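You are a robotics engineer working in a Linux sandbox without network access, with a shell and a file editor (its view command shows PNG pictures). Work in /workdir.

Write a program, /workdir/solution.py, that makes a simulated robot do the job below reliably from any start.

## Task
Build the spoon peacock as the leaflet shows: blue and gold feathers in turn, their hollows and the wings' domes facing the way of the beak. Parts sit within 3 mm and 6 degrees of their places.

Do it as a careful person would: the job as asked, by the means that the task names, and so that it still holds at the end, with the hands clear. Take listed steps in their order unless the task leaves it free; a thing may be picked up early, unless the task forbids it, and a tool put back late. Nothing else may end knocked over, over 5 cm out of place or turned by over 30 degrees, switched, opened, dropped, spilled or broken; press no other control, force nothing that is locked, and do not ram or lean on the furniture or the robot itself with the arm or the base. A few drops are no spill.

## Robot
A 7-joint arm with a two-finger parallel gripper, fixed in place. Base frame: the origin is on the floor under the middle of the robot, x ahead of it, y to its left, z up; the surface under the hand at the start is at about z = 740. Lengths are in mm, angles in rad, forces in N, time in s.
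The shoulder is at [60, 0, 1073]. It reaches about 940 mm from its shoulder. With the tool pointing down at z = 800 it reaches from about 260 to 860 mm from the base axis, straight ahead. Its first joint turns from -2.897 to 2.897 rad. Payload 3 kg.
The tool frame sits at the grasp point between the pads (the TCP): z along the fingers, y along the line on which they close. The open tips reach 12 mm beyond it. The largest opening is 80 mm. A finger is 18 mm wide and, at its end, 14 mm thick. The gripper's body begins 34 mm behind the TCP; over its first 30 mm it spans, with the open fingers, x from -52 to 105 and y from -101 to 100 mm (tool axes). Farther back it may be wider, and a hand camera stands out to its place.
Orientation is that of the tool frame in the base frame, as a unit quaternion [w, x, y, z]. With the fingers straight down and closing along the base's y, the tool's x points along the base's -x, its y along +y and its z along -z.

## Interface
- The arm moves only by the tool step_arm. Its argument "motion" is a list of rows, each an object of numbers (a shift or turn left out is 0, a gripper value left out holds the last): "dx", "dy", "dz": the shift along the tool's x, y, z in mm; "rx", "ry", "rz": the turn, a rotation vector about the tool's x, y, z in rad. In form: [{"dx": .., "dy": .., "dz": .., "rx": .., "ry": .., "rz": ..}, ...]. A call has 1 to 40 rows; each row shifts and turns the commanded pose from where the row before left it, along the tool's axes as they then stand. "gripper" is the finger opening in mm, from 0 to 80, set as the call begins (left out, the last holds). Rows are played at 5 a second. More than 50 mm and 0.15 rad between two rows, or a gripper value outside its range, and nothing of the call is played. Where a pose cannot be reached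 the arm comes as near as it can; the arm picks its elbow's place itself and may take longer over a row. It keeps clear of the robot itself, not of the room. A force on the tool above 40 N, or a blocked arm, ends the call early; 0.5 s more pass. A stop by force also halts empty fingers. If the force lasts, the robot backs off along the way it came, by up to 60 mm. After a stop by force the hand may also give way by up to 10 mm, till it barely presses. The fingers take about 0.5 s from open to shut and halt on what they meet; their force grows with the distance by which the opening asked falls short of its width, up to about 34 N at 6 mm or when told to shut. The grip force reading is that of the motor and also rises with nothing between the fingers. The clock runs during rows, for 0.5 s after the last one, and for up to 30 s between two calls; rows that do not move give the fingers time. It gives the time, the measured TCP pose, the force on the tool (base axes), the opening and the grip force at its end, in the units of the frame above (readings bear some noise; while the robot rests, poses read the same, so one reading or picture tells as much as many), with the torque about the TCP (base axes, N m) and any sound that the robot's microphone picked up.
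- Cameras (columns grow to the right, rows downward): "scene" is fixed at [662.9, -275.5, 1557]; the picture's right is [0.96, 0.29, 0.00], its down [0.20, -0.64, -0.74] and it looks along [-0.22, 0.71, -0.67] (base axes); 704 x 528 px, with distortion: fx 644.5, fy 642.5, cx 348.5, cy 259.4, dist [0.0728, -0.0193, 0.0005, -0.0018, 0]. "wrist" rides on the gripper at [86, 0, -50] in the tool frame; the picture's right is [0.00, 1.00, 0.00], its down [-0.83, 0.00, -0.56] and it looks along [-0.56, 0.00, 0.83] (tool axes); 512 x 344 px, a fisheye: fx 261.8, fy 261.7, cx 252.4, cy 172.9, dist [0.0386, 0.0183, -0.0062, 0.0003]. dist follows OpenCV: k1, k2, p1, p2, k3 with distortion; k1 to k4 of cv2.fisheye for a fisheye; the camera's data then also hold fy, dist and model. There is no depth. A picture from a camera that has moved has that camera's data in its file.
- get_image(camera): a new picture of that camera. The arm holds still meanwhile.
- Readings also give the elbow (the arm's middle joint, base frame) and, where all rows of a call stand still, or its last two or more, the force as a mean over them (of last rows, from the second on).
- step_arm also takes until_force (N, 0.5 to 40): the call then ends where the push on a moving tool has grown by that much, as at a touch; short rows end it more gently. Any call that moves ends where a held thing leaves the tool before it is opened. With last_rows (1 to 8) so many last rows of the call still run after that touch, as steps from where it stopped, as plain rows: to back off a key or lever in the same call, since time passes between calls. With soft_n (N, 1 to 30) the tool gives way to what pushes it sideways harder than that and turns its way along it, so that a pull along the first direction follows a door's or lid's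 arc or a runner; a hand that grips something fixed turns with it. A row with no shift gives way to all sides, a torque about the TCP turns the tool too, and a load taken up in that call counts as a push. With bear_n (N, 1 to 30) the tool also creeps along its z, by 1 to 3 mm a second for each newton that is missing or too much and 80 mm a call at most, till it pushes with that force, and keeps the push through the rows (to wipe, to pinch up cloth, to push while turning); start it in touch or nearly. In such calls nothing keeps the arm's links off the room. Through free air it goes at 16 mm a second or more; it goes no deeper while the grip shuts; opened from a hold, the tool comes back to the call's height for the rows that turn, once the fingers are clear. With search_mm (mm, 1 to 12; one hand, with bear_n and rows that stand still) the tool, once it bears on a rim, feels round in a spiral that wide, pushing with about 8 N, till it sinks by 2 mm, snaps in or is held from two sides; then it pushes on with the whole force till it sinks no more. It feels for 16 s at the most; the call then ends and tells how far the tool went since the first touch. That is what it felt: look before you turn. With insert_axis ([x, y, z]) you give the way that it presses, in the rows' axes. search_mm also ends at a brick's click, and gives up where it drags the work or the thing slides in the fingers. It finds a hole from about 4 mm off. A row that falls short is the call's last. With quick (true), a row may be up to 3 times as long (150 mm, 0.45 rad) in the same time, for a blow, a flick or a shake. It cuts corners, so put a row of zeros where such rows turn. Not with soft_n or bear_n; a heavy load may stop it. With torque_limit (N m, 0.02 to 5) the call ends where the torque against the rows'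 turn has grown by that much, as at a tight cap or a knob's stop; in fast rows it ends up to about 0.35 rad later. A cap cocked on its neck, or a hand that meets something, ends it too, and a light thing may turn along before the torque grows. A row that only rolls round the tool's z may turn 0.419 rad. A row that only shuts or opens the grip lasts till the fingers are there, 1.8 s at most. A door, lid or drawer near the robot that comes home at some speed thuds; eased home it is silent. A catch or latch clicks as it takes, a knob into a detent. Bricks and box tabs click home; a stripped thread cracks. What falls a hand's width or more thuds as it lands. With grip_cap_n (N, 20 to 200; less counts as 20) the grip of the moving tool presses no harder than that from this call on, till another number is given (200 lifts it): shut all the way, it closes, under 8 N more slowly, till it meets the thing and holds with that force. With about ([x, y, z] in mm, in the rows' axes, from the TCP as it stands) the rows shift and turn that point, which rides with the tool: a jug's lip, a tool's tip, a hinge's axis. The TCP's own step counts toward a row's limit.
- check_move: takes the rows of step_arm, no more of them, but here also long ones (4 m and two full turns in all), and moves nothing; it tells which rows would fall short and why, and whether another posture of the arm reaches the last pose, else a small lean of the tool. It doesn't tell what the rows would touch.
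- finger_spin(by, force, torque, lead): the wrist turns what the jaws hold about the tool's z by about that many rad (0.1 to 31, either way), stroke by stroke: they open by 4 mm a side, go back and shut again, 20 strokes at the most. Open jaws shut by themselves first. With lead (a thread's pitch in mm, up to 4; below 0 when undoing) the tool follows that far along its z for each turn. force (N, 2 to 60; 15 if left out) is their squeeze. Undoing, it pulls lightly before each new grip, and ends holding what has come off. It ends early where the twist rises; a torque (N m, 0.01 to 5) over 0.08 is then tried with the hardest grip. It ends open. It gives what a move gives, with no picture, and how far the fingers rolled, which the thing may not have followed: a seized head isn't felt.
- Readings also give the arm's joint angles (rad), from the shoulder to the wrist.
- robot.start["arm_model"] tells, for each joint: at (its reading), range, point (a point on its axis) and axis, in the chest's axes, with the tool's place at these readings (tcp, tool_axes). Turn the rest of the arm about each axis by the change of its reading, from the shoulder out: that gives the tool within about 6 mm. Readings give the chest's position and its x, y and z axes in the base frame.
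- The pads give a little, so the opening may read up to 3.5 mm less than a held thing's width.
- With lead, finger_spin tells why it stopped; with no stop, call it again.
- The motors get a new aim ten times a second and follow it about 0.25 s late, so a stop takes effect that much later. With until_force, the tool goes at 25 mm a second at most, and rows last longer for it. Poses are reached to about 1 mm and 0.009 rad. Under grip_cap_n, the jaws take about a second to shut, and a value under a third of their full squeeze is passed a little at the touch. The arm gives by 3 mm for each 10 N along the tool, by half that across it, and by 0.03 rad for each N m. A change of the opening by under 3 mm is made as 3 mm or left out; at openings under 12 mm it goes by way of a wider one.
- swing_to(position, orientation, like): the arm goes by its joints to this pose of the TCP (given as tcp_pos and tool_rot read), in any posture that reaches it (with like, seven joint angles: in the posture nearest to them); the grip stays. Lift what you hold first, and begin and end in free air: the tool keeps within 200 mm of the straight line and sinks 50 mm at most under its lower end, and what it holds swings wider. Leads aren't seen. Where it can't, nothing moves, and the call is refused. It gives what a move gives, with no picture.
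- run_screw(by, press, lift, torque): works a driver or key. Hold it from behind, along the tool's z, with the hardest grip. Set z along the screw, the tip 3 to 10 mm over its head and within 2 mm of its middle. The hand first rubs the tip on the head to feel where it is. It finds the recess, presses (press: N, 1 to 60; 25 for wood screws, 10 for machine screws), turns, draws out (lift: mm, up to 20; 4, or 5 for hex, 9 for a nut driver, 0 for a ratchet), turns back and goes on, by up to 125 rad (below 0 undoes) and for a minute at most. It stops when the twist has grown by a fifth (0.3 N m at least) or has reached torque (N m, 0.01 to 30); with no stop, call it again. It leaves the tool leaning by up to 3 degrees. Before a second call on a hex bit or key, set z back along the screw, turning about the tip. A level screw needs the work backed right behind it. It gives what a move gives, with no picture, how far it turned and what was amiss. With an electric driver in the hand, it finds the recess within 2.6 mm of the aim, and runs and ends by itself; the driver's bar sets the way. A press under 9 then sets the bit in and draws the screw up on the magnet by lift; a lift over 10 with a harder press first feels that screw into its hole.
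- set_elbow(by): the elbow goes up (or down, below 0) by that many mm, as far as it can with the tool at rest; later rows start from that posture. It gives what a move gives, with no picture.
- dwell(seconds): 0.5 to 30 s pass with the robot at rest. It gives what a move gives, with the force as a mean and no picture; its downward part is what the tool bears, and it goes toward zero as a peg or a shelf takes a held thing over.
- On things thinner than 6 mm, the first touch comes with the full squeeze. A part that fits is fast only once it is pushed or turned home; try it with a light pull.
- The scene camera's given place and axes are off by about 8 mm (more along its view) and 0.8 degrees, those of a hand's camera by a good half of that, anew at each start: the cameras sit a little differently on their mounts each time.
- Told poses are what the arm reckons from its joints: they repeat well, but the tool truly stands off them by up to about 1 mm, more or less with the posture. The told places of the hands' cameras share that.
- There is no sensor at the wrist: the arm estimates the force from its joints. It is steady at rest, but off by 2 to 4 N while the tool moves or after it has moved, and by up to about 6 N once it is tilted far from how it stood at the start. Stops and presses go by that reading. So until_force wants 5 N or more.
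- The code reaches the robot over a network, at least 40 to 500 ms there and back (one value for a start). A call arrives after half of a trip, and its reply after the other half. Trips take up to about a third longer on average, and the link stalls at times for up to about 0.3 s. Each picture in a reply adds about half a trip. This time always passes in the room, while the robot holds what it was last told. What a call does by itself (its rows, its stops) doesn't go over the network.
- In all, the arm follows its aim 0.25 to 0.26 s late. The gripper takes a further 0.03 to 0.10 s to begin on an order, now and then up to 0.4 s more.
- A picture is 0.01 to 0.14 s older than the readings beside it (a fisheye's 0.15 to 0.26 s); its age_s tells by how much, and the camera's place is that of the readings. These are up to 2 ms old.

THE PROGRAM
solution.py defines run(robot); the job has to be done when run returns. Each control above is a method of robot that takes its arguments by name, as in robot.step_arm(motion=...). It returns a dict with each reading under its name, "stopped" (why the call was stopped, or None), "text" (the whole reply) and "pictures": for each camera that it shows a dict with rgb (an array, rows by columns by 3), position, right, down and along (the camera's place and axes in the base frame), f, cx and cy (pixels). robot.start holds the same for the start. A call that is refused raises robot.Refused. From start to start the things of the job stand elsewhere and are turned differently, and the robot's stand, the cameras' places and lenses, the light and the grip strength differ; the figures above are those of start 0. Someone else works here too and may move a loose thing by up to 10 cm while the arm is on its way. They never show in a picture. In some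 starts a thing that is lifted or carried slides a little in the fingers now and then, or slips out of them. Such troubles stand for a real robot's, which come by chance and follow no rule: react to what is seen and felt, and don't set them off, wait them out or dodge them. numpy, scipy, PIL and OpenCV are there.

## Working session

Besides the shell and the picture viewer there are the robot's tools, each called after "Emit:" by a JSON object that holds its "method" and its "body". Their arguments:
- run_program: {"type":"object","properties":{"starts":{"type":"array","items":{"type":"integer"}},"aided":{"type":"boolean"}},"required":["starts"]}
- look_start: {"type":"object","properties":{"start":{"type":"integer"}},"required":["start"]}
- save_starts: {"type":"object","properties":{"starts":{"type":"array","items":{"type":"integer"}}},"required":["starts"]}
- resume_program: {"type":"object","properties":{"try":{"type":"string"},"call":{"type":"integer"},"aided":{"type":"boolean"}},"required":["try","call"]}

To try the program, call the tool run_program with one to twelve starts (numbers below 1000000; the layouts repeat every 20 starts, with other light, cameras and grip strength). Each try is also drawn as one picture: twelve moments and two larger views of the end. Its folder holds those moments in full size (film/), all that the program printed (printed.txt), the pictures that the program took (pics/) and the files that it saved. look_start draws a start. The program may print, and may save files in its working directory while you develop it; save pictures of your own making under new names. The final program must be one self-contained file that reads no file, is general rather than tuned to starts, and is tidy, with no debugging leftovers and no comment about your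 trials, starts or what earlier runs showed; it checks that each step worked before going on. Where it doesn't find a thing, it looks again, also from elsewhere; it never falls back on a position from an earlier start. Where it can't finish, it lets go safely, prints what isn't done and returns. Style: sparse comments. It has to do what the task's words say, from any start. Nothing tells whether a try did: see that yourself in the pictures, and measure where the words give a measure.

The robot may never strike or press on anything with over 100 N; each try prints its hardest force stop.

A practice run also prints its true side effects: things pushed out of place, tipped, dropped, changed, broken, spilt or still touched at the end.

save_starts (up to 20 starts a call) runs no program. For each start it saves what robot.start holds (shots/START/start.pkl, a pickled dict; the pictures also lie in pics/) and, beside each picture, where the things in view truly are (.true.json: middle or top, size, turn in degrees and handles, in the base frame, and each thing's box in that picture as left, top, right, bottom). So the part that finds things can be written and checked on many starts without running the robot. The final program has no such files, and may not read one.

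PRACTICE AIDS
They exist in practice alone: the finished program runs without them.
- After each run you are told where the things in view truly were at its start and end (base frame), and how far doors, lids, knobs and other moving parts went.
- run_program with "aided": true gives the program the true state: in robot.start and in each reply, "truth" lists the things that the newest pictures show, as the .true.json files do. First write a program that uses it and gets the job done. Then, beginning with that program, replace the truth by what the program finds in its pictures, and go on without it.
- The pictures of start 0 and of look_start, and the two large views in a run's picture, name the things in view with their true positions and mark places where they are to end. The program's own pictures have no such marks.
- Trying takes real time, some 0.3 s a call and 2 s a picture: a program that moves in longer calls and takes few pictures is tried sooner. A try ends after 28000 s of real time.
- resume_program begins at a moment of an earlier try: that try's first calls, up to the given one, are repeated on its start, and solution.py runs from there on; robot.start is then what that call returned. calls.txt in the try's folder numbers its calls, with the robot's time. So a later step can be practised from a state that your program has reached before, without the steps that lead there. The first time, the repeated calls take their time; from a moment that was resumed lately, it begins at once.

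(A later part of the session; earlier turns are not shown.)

```bash
cd /workdir && cat src/f_parts.py src/g_job.py
```

```text
# ---------------------------------------------------------------- the kit

X, Y = EYE[:2, :3]

# How parts lie when they do not stand in a place.
RESTS = {
    "fan": [rx(-90)], "feather": [rx(-90), rx(90)], "tube": [rx(-90), EYE], "wing": [rx(-90), rx(90)], "crest": [rx(-90)],
    "neck": [ry(87.5) @ rz(-4.6), ry(-87.5) @ rz(4.6)],
    "body": [ry(80) @ rz(16), ry(-80) @ rz(-16), ry(68) @ rz(-35), ry(-68) @ rz(35), rx(-48), rx(48), rx(-125), rx(185)],
}

# Where lying parts can be pinched: the point, the closing line, the width and how far the fingers may pass the point.
PINCHES = {
    "fan": [((0, 0, -18), X, 14.6, 6)],
    "feather": [((0, 0, 74), X, 6, 4), ((0, 0, 109), X, 28.4, 6)],
    "tube": [((0, 0, 27), X, 11.7, 5)],
    "body": [((0, -21.9, 65), X, 12.6, 5), ((0, -21.9, 65), Y, 6.9, 5), ((0, 0, 36.2), X, 46.5, 10)],
    "wing": [((0, 0, 49), X, 36.6, 6), ((0, 0, 12), X, 8, 4)],
    "neck": [((0, -4, 99), Y, 6.9, 5), ((0, 0, 10), Y, 2, 4), ((0, 4.3, 57), Y, 3.6, 4)],
    "crest": [((0, 0, 46), X, 27, 4), ((0, 0, 19), X, 8, 4)],
}

# Coloured spots of the parts, and the channels by which their colour is told.
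GOLD, BLUE, TEAL = (1, 0, -1), (-1, 0, 1), (-1, 1, 0)
TINTS = {"fan": ((0, 0, 25), GOLD), "gold feather": ((0, 3, 112), GOLD), "blue feather": ((0, 3, 112), BLUE),
         "tube": ((0, 0, 17), GOLD), "neck": ((0, -18, 80), GOLD), "crest": ((0, 0, 48), TEAL)}

# How far beside its place a part is aimed, try after try.
ASIDE = (0, 0), (0, 0), (0, 1), (0, -1), (1.3, 0), (-1.3, 0)


class Place:
    """Where a part goes in along its -z: how deep, how far past home to aim, how far it is left to drop."""

    def __init__(self, owner, local, depth, push=1, drop=0):
        self.owner, self.local, self.depth, self.push, self.drop = owner, local, depth, push, drop
        self.key = owner, local.tobytes()

    @property
    def pose(self):
        return self.local if self.owner is None else self.owner.pose @ self.local

    def turned(self, angle):
        return Place(self.owner, self.local @ rz(angle), self.depth, self.push, self.drop)


class Grip:
    """The tool's pose on a part, the part's width there and the opening to come with."""

    def __init__(self, pose, width, opening, cost=0.0, thin=False):
        self.pose, self.width, self.opening, self.cost, self.thin = pose, width, opening, cost, thin


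def make_grips(kind):
    def fanned(point, yaws, leans, width, opening, liked=0, tilt=0):
        return [Grip(shift(*point) @ rx(tilt) @ hand((0, 0, 0), yaw, lean), width, opening, abs(lean - liked) / 40)
                for yaw in yaws for lean in leans]

    return {
        "plinth": fanned((0, -16, 68), (90, -90), (0,), 30, 50) + fanned((0, -16, 77), (-90,), (15, 30), 30, 50)
        + fanned((0, -37.9, 128), (-90,), (15, 25), 12.5, 26),
        "fan": fanned((0, 0, 30), (0, 180), (0, -15, 15, -30, -45, -58), 7.6, 24),
        "feather": fanned((0, 2.65, 116), (0, 180), (0, -15, 15, -30), 6.7, 26, tilt=1.7),
        "tube": fanned((0, 0, 33), (-90, -70, -110, -50, -130), (20, 10, 30), 11.4, 24, 20),
        "body": fanned((0, -21.9, 66), (-90,), (15, 25, 5), 12.5, 26, 15),
        "wing": fanned((0, -1, 60), (-90,), (30, 40), 34.6, 41, 30) + fanned((0, -1, 62.5), (-90,), (22,), 34, 41, 30)
        + fanned((0, -3.7, 60), (0, 180), (0,), 8.5, 24),
        "neck": fanned((0, -4, 100), (-90,), (30, 20, 40), 12.5, 26, 30)
        + fanned((0, -4, 100), (-90, 90), (0,), 12.5, 26, 30),
        "crest": fanned((0, 0, 31), (0, 180), (0, -15, 15), 4.2, 16),
    }[kind]


class Part(Thing):
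    """A part of the peacock. While it stands in a place, rest is how it was last known to sit there.

    While it is held, trust is by how much a fit has to be better before it is believed to have slid.
    """

    def __init__(self, name, shapes, home, seat, lean):
        self.kind = name.split()[-1]
        super().__init__(name, shapes[self.kind])
        self.home, self.seat, self.grips = home, seat, make_grips(self.kind)
        self.tip = np.array([0, 0, self.shape.corners[:, 2].min()])
        self.tang = None if self.kind in ("fan", "tube", "body") else shapes["tang"]
        self.pivot = shift(*self.tip) @ shift(z=8)
        self.play = {"fan": 0.25, "tube": 0.4, "body": 0.7}.get(self.kind, 1.7)
        self.place = self.rest = self.goal = self.down = None
        self.unsure = self.fallen = False
        self.trust, self.misses = 0.0, Counter()
        if home:
            self.stand(home, rx(lean))

    def stand(self, place, lean=EYE):
        self.place, self.parent = place, place.owner
        self.local = self.rest = place.local @ self.pivot @ lean @ inv(self.pivot)
        self.grips = make_grips(self.kind)

    def lie(self, room):
        """Notes that the part lies loose, and works out the grips that its bed allows."""
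        self.rest_on(None)
        self.place, self.grips = None, make_grips(self.kind)
        for rank, (point, axis, width, depth) in enumerate(PINCHES[self.kind]):
            point, closing = apply(self.pose, point), self.pose[:3, :3] @ axis
            if abs(closing[2]) > 0.6:
                continue
            down = unit(closing * closing[2] - (0, 0, 1))
            beside = point + np.outer(np.linspace(-1, 1, 9), closing) * (width / 2 + 20)
            ground = room.ground(beside)
            room_below = (beside[:, 2] - np.where(ground < point[2], ground, room.table)).min() / -down[2] - 1
            corner = frame(np.c_[np.cross(closing, down), closing, down], point + down * min(depth, room_below))
            for flip, lean in itertools.product((0, 180), (0, 25, 38, 46)):
                pose = corner @ rz(flip) @ ry(lean) @ shift(9.5 * np.sign(lean), 0, -12)
                x, y, z = apply(inv(pose) @ self.pose, self.shape.points).T
                y = y[(np.abs(x) < 9.5) & (z < 13.5)]
                if len(y) and width - 3 < np.ptp(y) < width + 1:
                    pose, opening = pose @ shift(y=(y.min() + y.max()) / 2), min(width + 13, 79)
                    if room.clearance([pose], opening, apply(self.pose, self.shape.skin))[0] > 0.3:
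                        self.grips.append(Grip(inv(self.pose) @ pose, np.ptp(y), opening, rank / 2, room_below < 2))

    def offset(self, place):
        """Where the part is, as a twist from its home in that place."""
        return untwist(inv(place.pose @ self.pivot) @ self.pose @ self.pivot)


def make_parts(shapes, block, rack, plinth):
    """The parts in the leaflet's order."""
    def part(name, home, seat, lean=0.0):
        parts.append(Part(name, shapes, home, seat, lean))
        return parts[-1]

    parts = []
    fan = part("fan", Place(block, shift(45, 70, 50), 28, 1, 17), Place(plinth, shift(0, 38, 68), 28, 12))
    for colour, y, slots in (("gold", -40, zip((-50, 0, 50), (-36, 0, 36))),
                             ("blue", 40, zip((-75, -25, 25, 75), (-54, -18, 18, 54)))):
        for x, angle in slots:
            part(f"{colour} feather", Place(rack, shift(x, y, 4), 16), Place(fan, ry(angle) @ shift(z=34), 20), -3.15)
    for x, side in ((20, -1), (70, 1)):
        part("tube", Place(block, shift(x, 5, 20), 1), Place(plinth, shift(12 * side, -16, 28), 52, 0, 36))
    body = part("body", Place(block, shift(-65, 50, 20), 10), Place(plinth, shift(0, -16, 62), 18, 3))
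    for x, side in ((-20, 1), (-75, -1)):
        part("wing", Place(block, shift(x, -70, 4), 16),
             Place(body, shift(28.3 * side, 12.1, 62.5) @ ry(45 * side) @ shift(z=-17), 17), 2.5)
    neck = part("neck", None, Place(body, shift(0, -21.9, 53), 17, 3))
    part("crest", Place(block, shift(30, -70, 4), 16), Place(neck, shift(0, -4, 88.5), 13.5, 2), 1.5)
    return parts


# ---------------------------------------------------------------- the job

TABLE = 740.0


class Job:
    def __init__(self, robot):
        shapes = make_shapes()
        self.room = Room(TABLE)
        self.arm = Arm(robot, self.room)
        self.eye = Eye(robot, self.arm, self.room)
        self.block, self.rack, self.plinth, self.leaflet = (
            Thing(name, shapes[name]) for name in ("block", "rack", "plinth", "leaflet"))
        self.parts = make_parts(shapes, self.block, self.rack, self.plinth)
        self.body, self.neck = self.parts[-5], self.parts[-2]
        self.stale, self.surveys, self.random = True, 0, np.random.default_rng(0)
        slots = [(self.block, 80, -70)] + [(p.place.owner, *p.place.local[:2, 3]) for p in self.parts
                                          if p.kind in ("feather", "wing", "crest")]
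        self.slots = [Place(owner, shift(x, y, 4) @ rz(angle), 16, 1, 4) for owner, x, y in slots for angle in (0, 180)]
        camera = robot.start["pictures"]["scene"]
        ahead = camera["position"] + camera["along"] * (TABLE - camera["position"][2]) / camera["along"][2]
        self.finder = Finder(self.eye, 620 * unit(ahead[:2]))

    def group(self, thing):
        return [thing] + [p for p in self.parts if p is not thing and p.rides(thing)]

    def slack(self, thing, scale=1.0):
        if thing is self.leaflet:
            return np.multiply((8, 3, 1, 0.5, 0.2, 1.2), scale), EYE
        if thing.parent is self.arm:
            return np.multiply((0.6, 0.5, 0.6, 1.2, 0.6, 0.7), scale), inv(thing.local)
        if isinstance(thing, Part) and thing.place:
            return np.multiply((0.25, 0.25, 0.3) + (thing.play,) * 3, scale), thing.pivot
        if isinstance(thing, Part):
            pivot = shift(*apply(thing.pose, thing.shape.middle)) @ rz(bearing(thing.pose[:, 2]))
            return np.multiply((1.5, 1.5, 0.2, 1.5, 0.25, 1.5), scale), inv(thing.pose) @ pivot
        return level(2 * scale, scale, 0.3)

    # ------------------------------------------------------------ looking

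    def usable(self, poses, gap=25, spare=0.15):
        """Those of the poses that the arm reaches with room to spare."""
        arm = self.arm
        q, rooms = arm.chain.postures(np.array(poses))
        cloud, load = self.room.cloud(arm.carried()), arm.load()
        for pose, room, balls in zip(poses, rooms, arm.chain.balls(q)):
            off_base = np.hypot(*apply(pose, (114, 0, -80))[:2]) > 200
            if off_base and room > spare and self.room.clearance([pose], arm.opening, cloud, balls[None], load)[0] > gap:
                yield pose

    def view(self, point, distance, yaw, lean):
        """The tool's pose for a look at the point; at yaw 0 the camera is on the robot's side."""
        tool = hand((0, 0, 0), bearing(point) + 180 + yaw, lean)
        camera = tool @ self.eye.mount
        return shift(*(point - camera[:3, 3] - distance * camera[:3, 2])) @ tool

    def look_at(self, point, distance, angles):
        changes = sorted(itertools.product((0, 0.5), (0, 40, 80, 140), (0, 15, -15, 30, -28)),
                         key=lambda change: np.abs(change) @ (6, 1 / 45, 1 / 15))
        pictures = []
        for yaw, lean in angles:
            poses = [self.view(point, distance + more, yaw - yaw * less, lean + back) for less, more, back in changes]
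            with suppress(NoWay):
                self.arm.reach(itertools.islice(self.usable(poses), 0, 10, 3))
                pictures.append(self.eye.look())
        return pictures

    def sweep(self, rings):
        arm, pictures = self.arm, []
        arm.go(raised(arm.aim, max(0, TABLE + 400 - arm.aim[2, 3])))
        way = np.sign(bearing(self.finder.centre) - bearing(arm.aim[:2, 3])) or 1
        for reach, lean, angles in rings:
            for angle in angles:
                arm.travel(rz(bearing(self.finder.centre) + way * angle) @ hand((reach, 0, TABLE + 400), 180, lean))
                pictures.append(self.eye.look())
            way = -way
        return pictures

    def choose(self, pictures, thing, candidates, scale=3):
        """Takes the candidate pose whose edges show best."""
        group, results = self.group(thing), []
        self.room.things += group
        for merit, thing.pose in candidates:
            if merit > 0.7 * candidates[0][0]:
                self.eye.fit(pictures, {thing: self.slack(thing, scale)})
                results.append((merit + np.mean([self.eye.score(pictures, [t]) for t in group]), thing.pose))
        thing.pose = max(results, key=lambda result: result[0])[1]

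    def survey(self):
        """Finds the boards and the leaflet."""
        self.surveys += 1
        aside = (0, 8, -8)[self.surveys % 3 - 1]
        rings = (520, -24, np.add((-45, -15, 15, 45), aside)), (700, -10, np.add((-32, 0, 32), aside))
        pictures, known = self.sweep(rings), self.room.things[:]
        self.room.things[:] = self.arm.carried()
        boards = [self.block, self.rack, self.plinth]
        for k, board in enumerate(boards):
            self.choose(pictures, board, self.finder.boards(pictures, board))
            self.eye.fit(pictures, {b: self.slack(b, 3) for b in boards[:k + 1]}, False, self.eye.doubt, 5)
        self.choose(pictures, self.leaflet, self.finder.sheet(pictures), 2)
        if known:
            self.room.things[:] = [t for t in self.room.things if t in known or not isinstance(t, Part)]
        return pictures

    def calibrate(self):
        """Finds how the camera sits on the hand, from close looks at the block and the plinth."""
        pictures, slacks = [], {}
        for board in (self.block, self.plinth):
            pictures += self.look_at(apply(board.pose, (0, 0, 45)), 215, ((-60, 0), (0, -30), (80, 0), (0, 10)))
            slacks[board] = self.slack(board, 2)
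        self.eye.fit(pictures, slacks, False, 1.0, 10)
        slacks.update({p: self.slack(p) for p in self.parts if p.parent is self.block})
        if min(self.eye.fit(pictures, slacks, False, 1.0)[:2]) < 0.5:
            raise Moved("the boards are not where they seemed to be")
        self.eye.doubt = 0.0

    def refit(self, pictures, thing, scale=1.0, slacks=()):
        """Fits a thing, and what bears it, where it was last seen."""
        stack = thing.stack()
        for part in stack[1:]:
            part.local = part.rest
        scores = self.eye.fit(pictures, {**{t: self.slack(t, scale) for t in stack}, **dict(slacks)})
        if max(scores[0] - 0.05, self.eye.score(pictures, stack)) < (0.25 if isinstance(stack[0], Part) else 0.35):
            raise Moved(f"the {stack[0].name} is not where it was")
        return scores[len(stack) - 1]

    def study(self, thing):
        """Measures a standing thing and what it stands on, from two sides. Returns how well it showed."""
        middle = apply(thing.pose, (thing.shape.corners.min(0) + thing.shape.corners.max(0)) / 2)
        pictures = self.look_at(middle, 185, ((-40, 0), (40, 10)))
        if thing.parent is None:
            return self.refit(pictures, thing, 1.5)
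        places = [thing.place]
        if thing.fallen and thing.kind in ("feather", "wing"):
            edge_on = (bearing(thing.pose[:, 0]) - bearing(middle) + 90) % 180 - 90
            pictures += self.look_at(middle, 160, ((edge_on, 0), (edge_on - 180 * np.sign(edge_on), 0)))
            places.append(thing.place.turned(180))
        spread, pivot = self.slack(thing, 1.3)
        spread[2], results = 2, []
        for place, height in itertools.product(places, np.arange(0, thing.place.depth, 7)):
            thing.stand(place, shift(z=height))
            score = self.refit(pictures, thing, 1, {thing: (spread, pivot)})
            results.append((score - 0.06 * np.sign(height), place, thing.local))
        score, thing.place, thing.rest = max(results, key=lambda result: result[0])
        thing.local = thing.rest
        return score

    def find_standing(self, part, reach):
        """Looks whether the part stands in a place that is within reach of where it was last seen."""
        last = part.pose
        for place in [part.seat] + self.perches(part):
            offset = part.offset(place)
            near = min(np.hypot(*offset[:2]), np.linalg.norm((last - place.pose)[:2, 3])) < reach
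            if near and np.linalg.norm(offset[3:]) < 20 + reach:
                part.stand(place)
                self.room.things.append(part)
                if self.study(part) > 0.4:
                    return True
                self.room.things.remove(part)
                part.parent, part.local, part.place = None, last, None
        return False

    def find_lying(self, part, spot):
        """The best match for the part in close looks at a spot: its merit and pose."""
        spot = np.r_[spot[:2], self.room.ground(spot[None])]
        pictures = self.look_at(spot, 200, ((0, -30), (65, -5), (-65, -5)))
        results = [(0.0, part.pose)]
        found = self.finder.strays(pictures, part, RESTS[part.kind], spot, 70, 1.5) if len(pictures) > 1 else []
        for merit, pose in found[:8]:
            if merit > 0.6 * found[0][0]:
                part.pose = self.room.settled(part.shape, pose, 36)
                self.eye.fit(pictures, {part: self.slack(part, 3)})
                part.pose = self.room.settled(part.shape, part.pose, 12)
                spread, pivot = self.slack(part)
                for propped in (0, 1):
                    score = self.eye.fit(pictures, {part: (spread + propped * np.array((0, 0, 1.5, 1.5, 1.5, 0)), pivot)})[0]
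                    results.append((score + merit / 2 - 0.06 * propped - 0.3 * self.off_colour(pictures, part), part.pose))
        return max(results, key=lambda result: result[0])

    def off_colour(self, pictures, part):
        point, channels = TINTS.get(part.name, (None, None))
        return point is not None and self.eye.tint(pictures, apply(part.pose, point), channels) < 0.45

    def spots(self, part, pictures):
        """Spots that are worth a closer look: around where the part was last seen, or anywhere in the pictures."""
        def marked(pictures, centre, reach):
            spots = []
            for _, pose in self.finder.strays(pictures, part, RESTS[part.kind][:2], centre, reach, 2.5):
                spot = apply(pose, part.shape.middle)
                if all(np.linalg.norm(spot - other) > 50 for other in spots):
                    spots.append(spot)
            return spots

        last = apply(part.pose, part.shape.middle)
        if TABLE < last[2] < TABLE + 60:
            yield last
        if pictures:
            yield from self.finder.specks(pictures) if part is self.neck else []
            yield from marked(pictures, np.r_[self.finder.centre, 0], 600)[:6]
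        else:
            last[2] = TABLE
            yield from marked(self.look_at(last, 330, ((0, -30), (65, -10), (-65, -10))), last, 260)[:3]

    def find(self, part, pictures):
        if self.find_standing(part, 25):
            return
        last, results = part.pose, [(0.0, EYE)]
        for spot in self.spots(part, pictures):
            results.append(self.find_lying(part, spot))
            part.pose = last
            if results[-1][0] > (0.66 if part.name in TINTS else 0.75):
                break
        merit, pose = max(results, key=lambda result: result[0])
        if merit > 0.58:
            part.pose, part.fallen = pose, True
            part.lie(self.room)
            self.room.things.append(part)
        elif not (pictures and self.find_standing(part, 160)):
            raise Moved(f"the {part.name} was not found")

    def take_stock(self):
        """Finds whatever is not known to be where it was."""
        pictures = []
        if self.stale or self.plinth not in self.room.things:
            pictures = self.survey()
            if self.eye.doubt:
                self.calibrate()
        for part in self.parts:
            if part not in self.room.things:
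                self.find(part, pictures)
        self.stale = False
```

```bash
cd /workdir && cat src/h_plan.py
```

```text
    # ------------------------------------------------------------ planning

    def rate(self, thing, pose, lift, grips):
        """How well each grip suits the thing at this pose, from which it leaves by lift; 0 if not at all."""
        goals = np.array([[pose @ g.pose, pose @ g.pose @ shift(z=-45), shift(*lift) @ pose @ g.pose] for g in grips])
        cloud = self.room.cloud(self.group(thing))
        distances = np.linalg.norm((cloud - apply(pose, thing.shape.middle))[:, :2], axis=1)
        near, cloud, merits = cloud[distances < 270 + np.hypot(*lift[:2])], cloud[distances < 480], np.zeros(len(grips))
        gaps = [self.room.clearance(poses, g.opening, near).min() for poses, g in zip(goals, grips)]
        clear = np.flatnonzero(np.array(gaps) > 0.3)
        if len(clear):
            q, room = self.arm.chain.postures(goals[clear].reshape(-1, 4, 4))
            balls = self.arm.chain.balls(q[::3])
            whole = np.ptp(q[:, 6].reshape(-1, 3), axis=1) < 1.5
            for k, spare, arm in zip(clear, room.reshape(-1, 3).min(1) * whole, balls):
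                if spare > 0.08 and self.room.clearance(goals[k, :1], grips[k].opening, cloud, arm[None])[0] > 0.3:
                    merits[k] = min(spare / 0.5, 1) * (0.5 + min(gaps[k] / 16, 0.5)) / (1 + 0.5 * grips[k].cost)
        return merits

    def rate_at(self, part, place=None):
        """Ratings of the part's grips where it is, or at a place; to put it in, its tip has to be in sight."""
        pose = part.pose if place is None else place.pose @ shift(z=place.drop)
        sights = np.array([unit(apply(inv(grip.pose @ self.eye.mount), part.tip)) for grip in part.grips])
        steep = np.array([grip.pose[2, 2] < 0.1 for grip in part.grips])
        fit = steep & (np.abs(sights[:, 1]) < 0.54) | (place is None or not place.depth)
        place = place or part.place
        lift = (place.pose @ shift(z=place.depth + 26) - pose)[:3, 3] if place and place.depth else (0, 0, 25)
        merits = np.zeros(len(fit))
        if fit.any():
            merits[fit] = self.rate(part, pose, lift, list(itertools.compress(part.grips, fit)))
        return merits

    def outside(self, spots):
        """How far the spots are outside of the stretch of table that the boards and the leaflet span."""
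        corners = [apply(t.pose, t.shape.corners) for t in (self.block, self.rack, self.plinth)]
        corners.append(apply(self.leaflet.pose, [(-210, 0, 0), (210, 0, 0)]))
        planes = ConvexHull(np.vstack(corners)[:, :2]).equations
        return (spots[..., :2] @ planes[:, :2].T + planes[:, 2]).max(-1)

    def free_spots(self, skip, reach):
        """Points among the things on the table that have nothing within reach."""
        spots = np.mgrid[-400:401:20, -500:501:20].reshape(2, -1).T + self.plinth.pose[:2, 3]
        gaps = cKDTree(self.room.cloud(skip)[:, :2]).query(spots)[0]
        return spots[(self.outside(spots) < -20) & (gaps > reach)]

    def plan(self, part, failures=0):
        """The grip and the next place for a part: its seat, else a perch or a bed from which it gets there.

        After a slide or misses, other places are preferred. Returns None if no grip suits.
        """
        held = self.arm.held is part
        here = np.eye(len(part.grips))[-1] if held else self.rate_at(part)
        here *= self.random.uniform(0.4, 1, len(here)) ** min(failures, 3)
        onward = self.rate_at(part, part.seat)

        def option(merits, place):
            tried = held and place.key == part.goal.key
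            doubtful = not part.trust and place is part.seat and part.kind not in ("fan", "body")
            shunned = held and (doubtful or tried and failures % 3 == 2)
            return here * merits * (0.001 if shunned else 1 + tried), place

        options = [option(onward, part.seat)]
        for places in (self.perches, self.beds):
            if max(merits.max() for merits, _ in options) < 0.08 * here.max():
                stages = [(self.rate_at(part, place), place) for place in places(part)]
                stages = [(merits * 0.7 * np.sqrt((merits * onward).max()), place) for merits, place in stages]
                onward = np.max([merits for merits, _ in stages] + [onward], axis=0)
                options += [option(*stage) for stage in stages]
        merits, place = max(options, key=lambda option: option[0].max())
        return (part.grips[merits.argmax()], place) if merits.any() else None

    def perches(self, part):
        """Free places in the holders where the part can stand."""
        if part.kind in ("fan", "tube", "body"):
            return [part.home.turned(angle) for angle in range(0, 360, 45 if part.kind == "tube" else 180)]
        taken = [p.pose[:3, 3] for p in self.parts if p is not part]
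        return [slot for slot in self.slots if np.linalg.norm(taken - slot.pose[:3, 3], axis=1).min() > 15]

    def beds(self, part):
        """Places on the boards and the table where the part could lie as it does now, or as the hand allows."""
        if part.place:
            return []
        spots = self.free_spots([part], 35)
        spots = spots[np.argsort(np.abs(np.linalg.norm(spots, axis=1) - 560))]
        chosen = [self.rack.pose[:2, 3], apply(self.block.pose, (0, -33, 0))[:2], apply(self.block.pose, (-15, 35, 0))[:2]]
        for spot in spots:
            if len(chosen) < 10 and np.linalg.norm(chosen - spot, axis=1).min() > 55:
                chosen.append(spot)
        up = -part.local[2, :3] if self.arm.held is part else part.pose[2, :3]
        rest = max(RESTS[part.kind], key=lambda rest: rest[2, :3] @ up)
        rest = rest if rest[2, :3] @ up > 0.55 else EYE
        points = apply(rest, part.shape.skin)
        rest = shift(*-(points.min(0) + points.max(0))[:2] / 2, 3 - points[:, 2].min()) @ rest
        cloud, places = cKDTree(self.room.cloud([part])), []
        for spot, angle in itertools.product(chosen, np.arange(0, 360, 45) + bearing(self.block.pose[:, 0])):
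            pose = shift(*spot, self.room.ground(np.array([[*spot, 0]]))[0]) @ rz(angle) @ rest
            points = apply(pose, part.shape.skin)
            if np.ptp(self.room.ground(points)) == 0 and cloud.query(points + (0, 0, 10))[0].min() > 10:
                places.append(Place(None, pose, 0))
        return places

    def ease(self, part):
        return np.sort(self.rate_at(part))[-3:].mean()

    def raking(self, part):
        """A pose in which the shut fingers bear on a lying part, and a move that draws it into the open."""
        start, grips = part.pose, []
        points = apply(start, part.shape.skin)
        for end in (0, -0.35, 0.35):
            near = apply(start, part.shape.middle + (0, 0, end * np.ptp(part.shape.corners[:, 2])))
            heights = points[:, 2] - 0.4 * np.linalg.norm(points - near, axis=1)
            spot = np.r_[points[heights > heights.max() - 2.5, :2].mean(0), points[heights.argmax(), 2]]
            grips += [Grip(inv(start) @ hand(spot, yaw, lean) @ shift(9.5 * np.sign(lean), 0, -12), 0, 0, abs(lean) / 40 + 6 * abs(end))
                      for yaw in np.arange(0, 360, 20) + self.random.uniform(0, 20) for lean in (0, -25, -45, 15)]
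        grips = ranked(grips, self.rate(part, start, (0, 0, 8), grips), 16)
        cloud = self.room.cloud([part])
        cloud = cKDTree(cloud[cloud[:, 2] > points[:, 2].min() + 3])
        options, middle = [], points.mean(0)
        for distance, angle in itertools.product((35, 70, 120), np.arange(0, 360, 30) + self.random.uniform(0, 30)):
            move = rz(angle)[:3, 0] * distance
            if grips and self.outside(middle + move) < max(self.outside(middle) - 10, 0):
                merits = self.rate(part, start, move, grips) * self.rate(part, start, move / 2, grips)
                if merits.any():
                    gap = cloud.query(points + np.linspace(0.3, 1, 12)[:, None, None] * move)[0].min()
                    part.pose = self.room.settled(part.shape, shift(*move) @ start, 10)
                    part.lie(self.room)
                    merit = (self.ease(part) + distance / 4000) * np.clip(gap / 8, 0.1, 1) ** 2 * merits.max() ** 0.2
                    options.append((merit, start @ grips[merits.argmax()].pose, move))
        part.pose = start
        part.lie(self.room)
        if not options:
            raise Trouble(f"the {part.name} lies out of the hand's reach")
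        return max(options, key=lambda option: option[0])[1:]

    def foresee(self, part, margin=0):
        """Ratings of the part's grips where it waits and at its seat, once the parts before it are in.

        The first also hold if the plinth should creep nearer or aside by the margin.
        """
        earlier, start = self.parts[:self.parts.index(part)], self.plinth.pose
        states = [(thing, thing.parent, thing.local) for thing in earlier + [self.plinth]]
        for other in earlier:
            other.parent, other.local = other.seat.owner, other.seat.local
        here, there = self.rate_at(part), self.rate_at(part, part.seat)
        for angle in (-60, 60):
            if here.any() and there.any():
                self.plinth.pose = shift(*apply(rz(angle), margin * unit((part.pose - start)[:3, 3] * (1, 1, 0)))) @ start
                here = np.minimum(here, self.rate_at(part))
        for thing, parent, local in states:
            thing.parent, thing.local = parent, local
        return here, there

    def suits(self, part, least, margin, ease):
        if not part.place and self.ease(part) < min(least, ease):
            return False
        here, there = self.foresee(part, margin)
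        if part.place:
            return (here * there).max() > least or min(here.max(), there.max()) > 2 * least
        return there.max() > least

    def order_feathers(self):
        """Those nearest the plinth go first, and the seats that would overhang the rack are filled last."""
        toward = unit((self.rack.pose - self.plinth.pose)[:3, 3])
        for first, last in ((1, 4), (4, 8)):
            run = slice(first + sum(p.place is p.seat for p in self.parts[first:last]), last)
            self.parts[first:last] = sorted(self.parts[first:last], key=lambda p: (
                p.place is not p.seat, p.place is not None, np.linalg.norm((p.pose - self.plinth.pose)[:2, 3])))
            seats = sorted((p.seat for p in self.parts[run]),
                           key=lambda seat: 3 * abs(seat.local[0, 2]) + 0.5 * self.plinth.pose[:3, :3] @ seat.local[:3, 2] @ toward)
            for part, seat in zip(self.parts[run], seats):
                part.seat = seat

    def plinth_grips(self):
        """By its pins or, once the body hides them, by the body; with what is on it out of the hand's way."""
        plinth, load = self.plinth, self.group(self.plinth)[1:]
        grips = make_grips("plinth")[4:] if self.body in load else make_grips("plinth")[:4]
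        cloud = self.room.cloud([t for t in self.room.things if t not in load])
        grips = [g for g in grips if self.room.clearance(plinth.pose @ g.pose @ [EYE, shift(z=-45)], g.opening, cloud).min() > 1]
        return ranked(grips, self.rate(plinth, plinth.pose, (0, 0, 50), grips))

    def plinth_way(self, goal, grips):
        """A grip and poses that take the plinth to the goal, just above the table."""
        plinth, start = self.plinth, self.plinth.pose
        cloud = self.room.cloud(self.group(plinth))
        cloud = cloud[np.linalg.norm(cloud - start[:3, 3], axis=1) < 450]
        low, tree = cloud[cloud[:, 2] < TABLE + 45], cKDTree(cloud)
        top = np.vstack([apply(inv(start) @ t.pose, t.shape.skin[::4]) for t in self.group(plinth)[1:]] + [(0, 38, 68)])
        ends = shift(*(goal - start)[:3, 3]) @ start, shift(*(start - goal)[:3, 3]) @ goal
        for via in (goal,) + ends:
            way = [start] + line(start, via, 8, 4) + line(via, goal, 8, 4)
            gaps = [min(np.linalg.norm(np.maximum(np.abs(apply(inv(pose), low)[:, :2]) - (70, 55), 0), axis=1).min(),
                        tree.query(apply(pose, top), distance_upper_bound=40)[0].min() - 8) for pose in way]
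            if min(gaps) < min(6, gaps[0] - 0.3) or gaps[-1] < 10:
                continue
            for grip in grips:
                poses = np.array(way[::3] + [goal]) @ grip.pose
                poses = np.vstack([poses, poses[-1:] @ shift(z=-45)])
                q, room = self.arm.chain.postures(poses)
                if (room.min() > 0.15 and np.abs(np.diff(q[:, 6])).max() < 1
                        and self.room.clearance(poses, grip.opening, cloud).min() > 5):
                    return grip, way

    def plinth_plan(self):
        """A grip and a way to where the plinth faces the robot with room for the hand; None if it is there."""
        plinth, start, grips = self.plinth, self.plinth.pose, self.plinth_grips()
        options = [(0.0, start)] if unit(start[:2, 1]) @ unit(start[:2, 3]) > 0.8 else []
        for spot, angle in itertools.product([start[:2, 3], *self.free_spots(self.group(plinth), 66)], (-8, 8, -24, 24)):
            reach = np.linalg.norm(spot)
            cost = np.linalg.norm(spot - start[:2, 3]) + abs(angle + 3) + 2 * max(0, abs(reach - 620) - 70)
            options += [(cost, shift(*spot, start[2, 3]) @ rz(bearing(spot) - 90 + angle))] * bool(grips)
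        options = [goal for _, goal in sorted(options, key=lambda option: option[0])[:240]]
        checks, ways = [part for part in self.parts[::-1] if not self.seated(part)], {}
        plinth.pose = raised(start, -1000)
        eases = {part: 0.6 * self.ease(part) * (apply(part.pose, part.shape.corners)[:, 2].min() < TABLE + 24) for part in checks}
        plinth.pose = start
        for demands, (k, goal) in itertools.product(((0.22, 25), (0.1, 15), (0.03, 6)), enumerate(options)):
            if k not in ways:
                ways[k] = None if goal is start else self.plinth_way(goal, grips)
            if ways[k] or goal is start:
                plinth.pose = goal
                self.order_feathers()
                hindrance = next((part for part in checks if not self.suits(part, *demands, eases[part])), None)
                plinth.pose = start
                if hindrance is None:
                    return ways[k]
                checks.sort(key=lambda part: part is not hindrance)
        raise Trouble("there is no room for the peacock")

    def access(self, part):
        """How well a lying part can be gripped when its turn comes, by its best few grips."""
        return np.sort(self.foresee(part, 20)[0])[-4:].mean()

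    def parking(self, part):
        """A grip, and beds where the part can still be reached when its turn comes."""
        start, here, beds = part.pose, self.rate_at(part), self.beds(part)
        merits = np.array([here * self.rate_at(part, bed) for bed in beds])
        if not merits.any():
            raise Trouble(f"there is no place to lay the {part.name} aside")
        for row, bed in zip(merits, beds):
            if row.any():
                part.pose = raised(bed.pose, -3)
                row *= self.access(part) ** 2 + 0.02 * self.rate_at(part).mean()
                part.pose = start
        best = merits.max(0).argmax()
        return part.grips[best], ranked(beds, merits[:, best])
```

```bash
cd /workdir && cat src/i_handle.py
```

```text
    # ------------------------------------------------------------ handling

    def righted(self, thing, grip):
        """The pose that the jaws give a part with play: it keeps only its turn about their line."""
        if not isinstance(thing, Part) or not thing.place:
            return thing.pose
        offset, closing = thing.offset(thing.place), grip.pose[:3, 1]
        offset[3:] = closing * (closing @ offset[3:])
        return thing.place.pose @ thing.pivot @ twist(offset) @ inv(thing.pivot)

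    def take(self, thing, grip):
        """Looks from above, looks again from close, and closes the fingers on the thing."""
        arm = self.arm

        def before(distance):
            return self.righted(thing, grip) @ grip.pose @ shift(z=-distance)

        top = max(apply(t.pose, t.shape.corners)[:, 2].max() for t in self.group(thing.stack()[0]))
        if abs(arm.opening - grip.opening) > 2.5:
            arm.grip(grip.opening)
        above = [raised(before(30), max(15, top + 35 - before(30)[2, 3])), raised(before(30), 15)]
        grip.cost += 3  # Should this fail, another grip is preferred.
        arm.reach([*self.usable(above, 8, 0.05), before(45)])
        pictures = [self.eye.look()]
        self.refit(pictures, thing)
        if arm.go(before(30), step=15, until_force=10):
            pictures.append(self.eye.look())
            self.refit(pictures, thing)
            if arm.creep([before(distance) for distance in (10, 0)], tolerance=0.7):
                if grip.thin:
                    arm.go(raised(arm.aim, -2.2))
                thing.pose = self.righted(thing, grip)
                if arm.seize(thing, grip.width):
                    thing.local = twist(untwist(thing.local @ grip.pose) * (1, 0, 1, 0, 1, 0)) @ inv(grip.pose)
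                    return
                arm.grip(grip.opening)
        arm.go(arm.aim @ shift(z=-40), step=15)
        if isinstance(thing, Part):
            self.room.things.remove(thing)
        raise Moved(f"the fingers did not get hold of the {thing.name}")

    def pick(self, part, grip):
        """Takes the part and draws it out of its place; lets go again if the holder does not stay behind."""
        arm, place = self.arm, part.place
        self.take(part, grip)
        start, part.place, part.unsure, part.trust = arm.aim, None, place is None, 0.05
        part.grips.append(Grip(inv(part.local), grip.width, grip.opening))
        part.down = -arm.pose[2, :3]
        way = place.pose[:3, 2] if place else EYE[2, :3]
        lift = place.depth if place else 0
        arm.play([shift(*way * height) @ start for height in [*np.arange(4, lift + 8, 4), lift + 15] + [lift + 26] * 2])
        try:
            if place:
                self.refit([self.eye.look()], place.owner)
        except Moved:
            arm.go(start, step=4, until_force=10)
            self.let_go(part, place)
            raise

    def let_go(self, part, place):
        self.arm.go(self.arm.pose)
        self.arm.release(part.grips[-1].opening, place.owner)
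        if place.depth:
            part.stand(place)
        else:
            part.pose = self.room.settled(part.shape, part.pose, 10)
            part.lie(self.room)
        self.arm.go(self.arm.aim @ shift(z=-45), step=15)

    def lay(self, part, beds):
        goals = [bed.pose @ inv(part.local) for bed in beds]
        index = self.arm.reach([raised(goal, 25) for goal in goals])
        self.arm.go(raised(goals[index], -2), step=5, until_force=8)
        self.let_go(part, beds[index])
        self.room.things.remove(part)

    def rake(self, part):
        arm = self.arm
        pose, move = self.raking(part)
        arm.grip(0)
        arm.travel(pose @ shift(z=-30))
        arm.go(raised(pose, 7), step=10, until_force=10)
        arm.go(raised(pose, -7), step=1.5, until_force=8)
        arm.go(raised(arm.pose, -2.5))
        start = arm.aim
        arm.go(shift(*move) @ start, step=5, until_force=14)
        part.pose = shift(*(arm.pose - start)[:2, 3]) @ part.pose
        self.room.things.remove(part)
        arm.go(raised(arm.pose, 6), raised(arm.pose, 6) @ shift(z=-30), step=10)

    def fit_held(self, picture, part, swing):
        """Fits the part in the fingers, also as if it had slid downward. Returns how far its tip is from where it was."""
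        start, results = part.local, []
        down = unit((part.down - self.arm.pose[2, :3]) * (1, 0, 1))
        for slide in (0, 2, 6, 10, 14, 18):
            part.local = shift(*down * slide) @ start
            spread = (0.7, 0.9, 2.5, 2, 1.5 * swing, 0.9) if slide else (0.4, 0.5, 0.4, 1.2, swing, 0.7)
            pivot = inv(part.local) @ ry(np.degrees(np.arctan2(down[0], down[2])))
            score = self.eye.fit([picture], {part: (spread, pivot)})[0]
            results.append((score - part.trust * np.sign(slide), part.local))
        part.local = max(results, key=lambda result: result[0])[1]
        return np.linalg.norm(apply(part.local, part.tip) - apply(start, part.tip))

    def inspect(self, part):
        """Measures how the part sits in the fingers, with the white leaflet behind it where that is in reach."""
        arm, sheet = self.arm, self.leaflet.pose
        tip = apply(part.local, part.tip)
        options = []
        for x, height, lean, distance in itertools.product((-130, -60, 0, 60, 130), (70, 130), range(0, 61, 15), (60, 110, 170)):
            tool = sheet @ hand((0, 0, 0), -90, lean)
            sight = tool[:3, :3] @ unit(tip - self.eye.mount[:3, 3])
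            spot = apply(sheet, (x, height / np.tan(np.radians(60)), height))
            tool = shift(*(spot - distance * sight - apply(tool, tip))) @ tool
            if sight[2] < -0.15:
                hang = 250 * (1 - (tool @ part.local)[2, 2])
                options.append((distance + hang + abs(x) / 3 + np.linalg.norm((tool - arm.pose)[:3, 3]) / 4, tool))
        poses = [tool for _, tool in sorted(options, key=lambda option: option[0])]
        steps = [shift(*sheet[:3, :3] @ step) for step in ((0, 0, 0), (13, 0, 17), (-13, 0, 32))]
        pose = next((pose for pose in self.usable(poses, 26) if len(list(self.usable(steps @ pose, 15))) == 3), None)
        if pose is not None:
            arm.travel(pose)
        pictures = [self.eye.look()]
        for step in steps[1:] * (pose is not None):
            arm.go(step @ pose)
            pictures.append(self.eye.look())
        # The print moves from picture to picture and the part does not, so the brightest of them wipes the print out.
        blank = Picture({**pictures[0].lens, "rgb": np.max([p.rgb for p in pictures], axis=0)}, arm.pose, arm.opening)
        if self.fit_held(blank, part, 1.3) > 3:
            self.eye.fit([blank], {part: self.slack(part)})
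        if part.tang:
            shape, part.shape = part.shape, part.tang
            self.eye.fit([blank], {part: ((0, 0, 0, 0.3, 1.5, 0), inv(part.local))})
            part.shape = shape
        part.grips[-1].pose, arm.width, part.unsure = inv(part.local), arm.opening, False

    def insert(self, part, place, failures):
        """Brings the part over its place by eye and pushes it in.

        The camera is poor at telling how far off the tip is. The height at which a miss is stopped tells that.
        """
        arm, measured = self.arm, part.local
        sight = unit(apply(measured, part.tip) - self.eye.mount[:3, 3])
        steepness = -sight @ measured[:3, 2]

        def over(height):
            return place.pose @ shift(z=height) @ inv(part.local)

        arm.travel(over(place.depth + 28))
        pictures = [self.eye.look()]
        self.refit(pictures, place.owner)
        slid = abs(arm.opening - arm.width) > 0.35 or not failures and self.fit_held(pictures[0], part, 0.6) > 4
        part.local, part.unsure = measured, True
        if slid:
            part.trust = 0
            raise Trouble(f"the {part.name} seems to have slid in the fingers")
        if arm.go(over(place.depth + 11), step=5 if part.trust else 2, until_force=10):
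            self.refit(pictures + [self.eye.look()], place.owner)
            part.local = shift(*measured[:3, :2] @ ASIDE[part.misses[place.key] % len(ASIDE)]) @ measured
            if arm.creep([over(place.depth + gap) for gap in (5.5, 1.5)], apply(part.local, part.tip)):
                self.push(part, place)
        error = part.offset(place)[2] - place.depth
        if error < max(place.drop + 2.5 - place.depth, -5.5):
            return self.let_go(part, place)
        if part.tang and place is part.seat:
            error = max(error, 0)
        part.local = shift(*error * (sight / steepness if steepness > 0.5 else -measured[:3, 2])) @ measured
        part.trust = 0.12
        part.misses[place.key] += 1
        self.withdraw(part, place)
        raise Trouble(f"the {part.name} did not go in")

    def push(self, part, place):
        """Pushes the held part in by stages, and watches whether the place gives way."""
        arm, height = self.arm, part.offset(place)[2]
        for stage in range(3):
            entering = height > place.depth - 2.5
            goal = place.depth - 5.5 - place.push / 2 if entering else place.drop - place.push
            arm.go(shift(*place.pose[:3, 2] * (goal - height)) @ arm.aim, step=1.2 if entering else 3,
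                   until_force=8 + 2 * place.push)
            try:
                self.refit([self.eye.look()], place.owner, 1.5)
            except Moved:
                self.withdraw(part, place)
                raise
            height = part.offset(place)[2]
            if not place.drop + 1.5 < height < place.depth - 2.5:
                break

    def withdraw(self, part, place):
        rise = max(10, place.depth + 26 - part.offset(place)[2])
        self.arm.go(shift(*place.pose[:3, 2] * rise) @ self.arm.aim, step=6)

    def press(self, part):
        """Takes a part that stands too high in its seat and pushes it home."""
        grip = part.grips[(self.rate_at(part) * self.rate_at(part, part.seat)).argmax()]
        self.take(part, grip)
        part.grips.append(grip)
        self.push(part, Place(part.seat.owner, part.seat.local, part.seat.depth + 20, part.seat.push + 1))
        self.let_go(part, part.seat)

    def set_plinth(self):
        """Brings the plinth to where the hand has room for all that is left to do. Returns whether it had to."""
        arm, plinth, plan = self.arm, self.plinth, self.plinth_plan()
        if plan is None:
            self.study(plinth)
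            return False
        grip, way = plan
        lift = 0 if self.body.rides(plinth) else 7
        self.take(plinth, grip)
        poses = [raised(pose, lift) @ grip.pose for pose in way]
        arm.go(poses[0], step=3)
        there = arm.play(poses[::2 if lift else 1] + poses[-1:] * 2)
        arm.go(raised(arm.aim, -lift), step=2)
        arm.release(grip.opening, None)
        plinth.pose = shift(*plinth.pose[:2, 3], way[0][2, 3]) @ rz(bearing(plinth.pose[:, 0]))
        arm.go(arm.aim @ shift(z=-50))
        self.study(plinth)
        if not there:
            raise Trouble("the plinth did not get to its place")
        return True

    # ------------------------------------------------------------ the steps

    def park(self, part):
        """Lays a loose part aside if the tail would grow over it."""
        if self.access(part) < 0.3:
            grip, beds = self.parking(part)
            self.pick(part, grip)
            self.lay(part, beds)

    def make_room(self, part, failures):
        """Moves the plinth out of the hand's way or, where that does not help, draws a lying part into the open."""
        if failures % 2 == 0 and self.set_plinth():
            if not part.place:
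                self.room.things.remove(part)
        elif part.place:
            raise Trouble(f"no grip suits the {part.name}")
        else:
            self.rake(part)

    def seated(self, part):
        return part in self.room.things and part.place is part.seat and part.offset(part.seat)[2] < 2

    def advance(self, part, failures):
        """Takes the part one place further."""
        if part.place is part.seat:
            self.press(part)
        else:
            if self.arm.held is not part:
                plan = self.plan(part, failures)
                if plan is None or not part.place and failures % 4 == 3:
                    return self.make_room(part, failures)
                part.goal, failures = plan[1], 0
                self.pick(part, plan[0])
            unsure = part.unsure and part.goal.depth
            if unsure:
                self.inspect(part)
            if unsure or failures:
                part.goal = (self.plan(part, failures) or (None, part.goal))[1]
            if not part.goal.depth:
                return self.lay(part, [part.goal])
            self.insert(part, part.goal, failures)
        if self.study(part) < 0.3:
            self.room.things.remove(part)
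            raise Trouble(f"the {part.name} is not where it was put")

    def look_over(self):
        """Looks whether all that can come loose is still in its seat."""
        pictures = self.look_at(apply(self.plinth.pose, (0, 0, 130)), 260, ((-45, 15), (0, 30), (45, 15)))
        self.refit(pictures, self.plinth)
        for part in self.parts:
            if part.kind not in ("fan", "tube") and self.refit(pictures, part) < 0.3 and self.study(part) < 0.3:
                self.room.things.remove(part)
                raise Trouble(f"the {part.name} has left its seat")

    def unload(self):
        """Sets down what the hand holds."""
        arm, part = self.arm, self.arm.held
        beds = self.beds(part) if isinstance(part, Part) else []
        with suppress(NoWay):
            return self.lay(part, ranked(beds, [self.rate_at(part, bed)[-1] for bed in beds]))
        arm.go(raised(arm.aim, TABLE - 3 - apply(part.pose, part.shape.corners)[:, 2].min()), step=5, until_force=8)
        arm.release(min(arm.opening + 14, 80), None)
        self.room.things.remove(part)
        arm.go(arm.aim @ shift(z=-45), step=15)

    def attempt(self, step, *arguments, ready=False):
        """Runs a step, unless ready only once everything has been found; returns whether it worked."""
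        try:
            if not ready:
                self.take_stock()
            step(*arguments)
            return True
        except Trouble as trouble:
            print(trouble)
            self.stale |= isinstance(trouble, Moved)
            return False

    def build(self):
        if not any(self.attempt(self.set_plinth) for _ in range(6)):
            return
        for _ in range(3):
            self.attempt(self.park, self.neck)
            if self.arm.held:
                self.attempt(self.unload, ready=True)
        tries, failures = Counter(), 0
        while max(tries.values(), default=0) < 30:
            part, held = next((p for p in self.parts if not self.seated(p)), None), self.arm.held
            tries[part] += 1
            if held not in (None, part):
                self.attempt(self.unload, ready=True)
            elif part:
                worked = self.attempt(self.advance, part, failures)
                failures = 0 if worked else 1 if self.arm.held is not held else failures + 1
            elif self.attempt(self.look_over):
                return

    def finish(self):
        """Empties the hand, draws it back and tells what is not done."""
        for _ in range(3):
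            if self.arm.held:
                self.attempt(self.unload, ready=True)
        self.attempt(self.arm.travel, rz(bearing(self.finder.centre)) @ hand((430, 0, TABLE + 380), 180), ready=True)
        missing = [part.name for part in self.parts if not self.seated(part)]
        print("Not in place: " + ", ".join(missing) if missing else "The peacock is built.")


def run(robot):
    job = Job(robot)
    try:
        job.build()
    except robot.Refused as refusal:
        print("a call was refused:", refusal)
    finally:
        job.finish()
```

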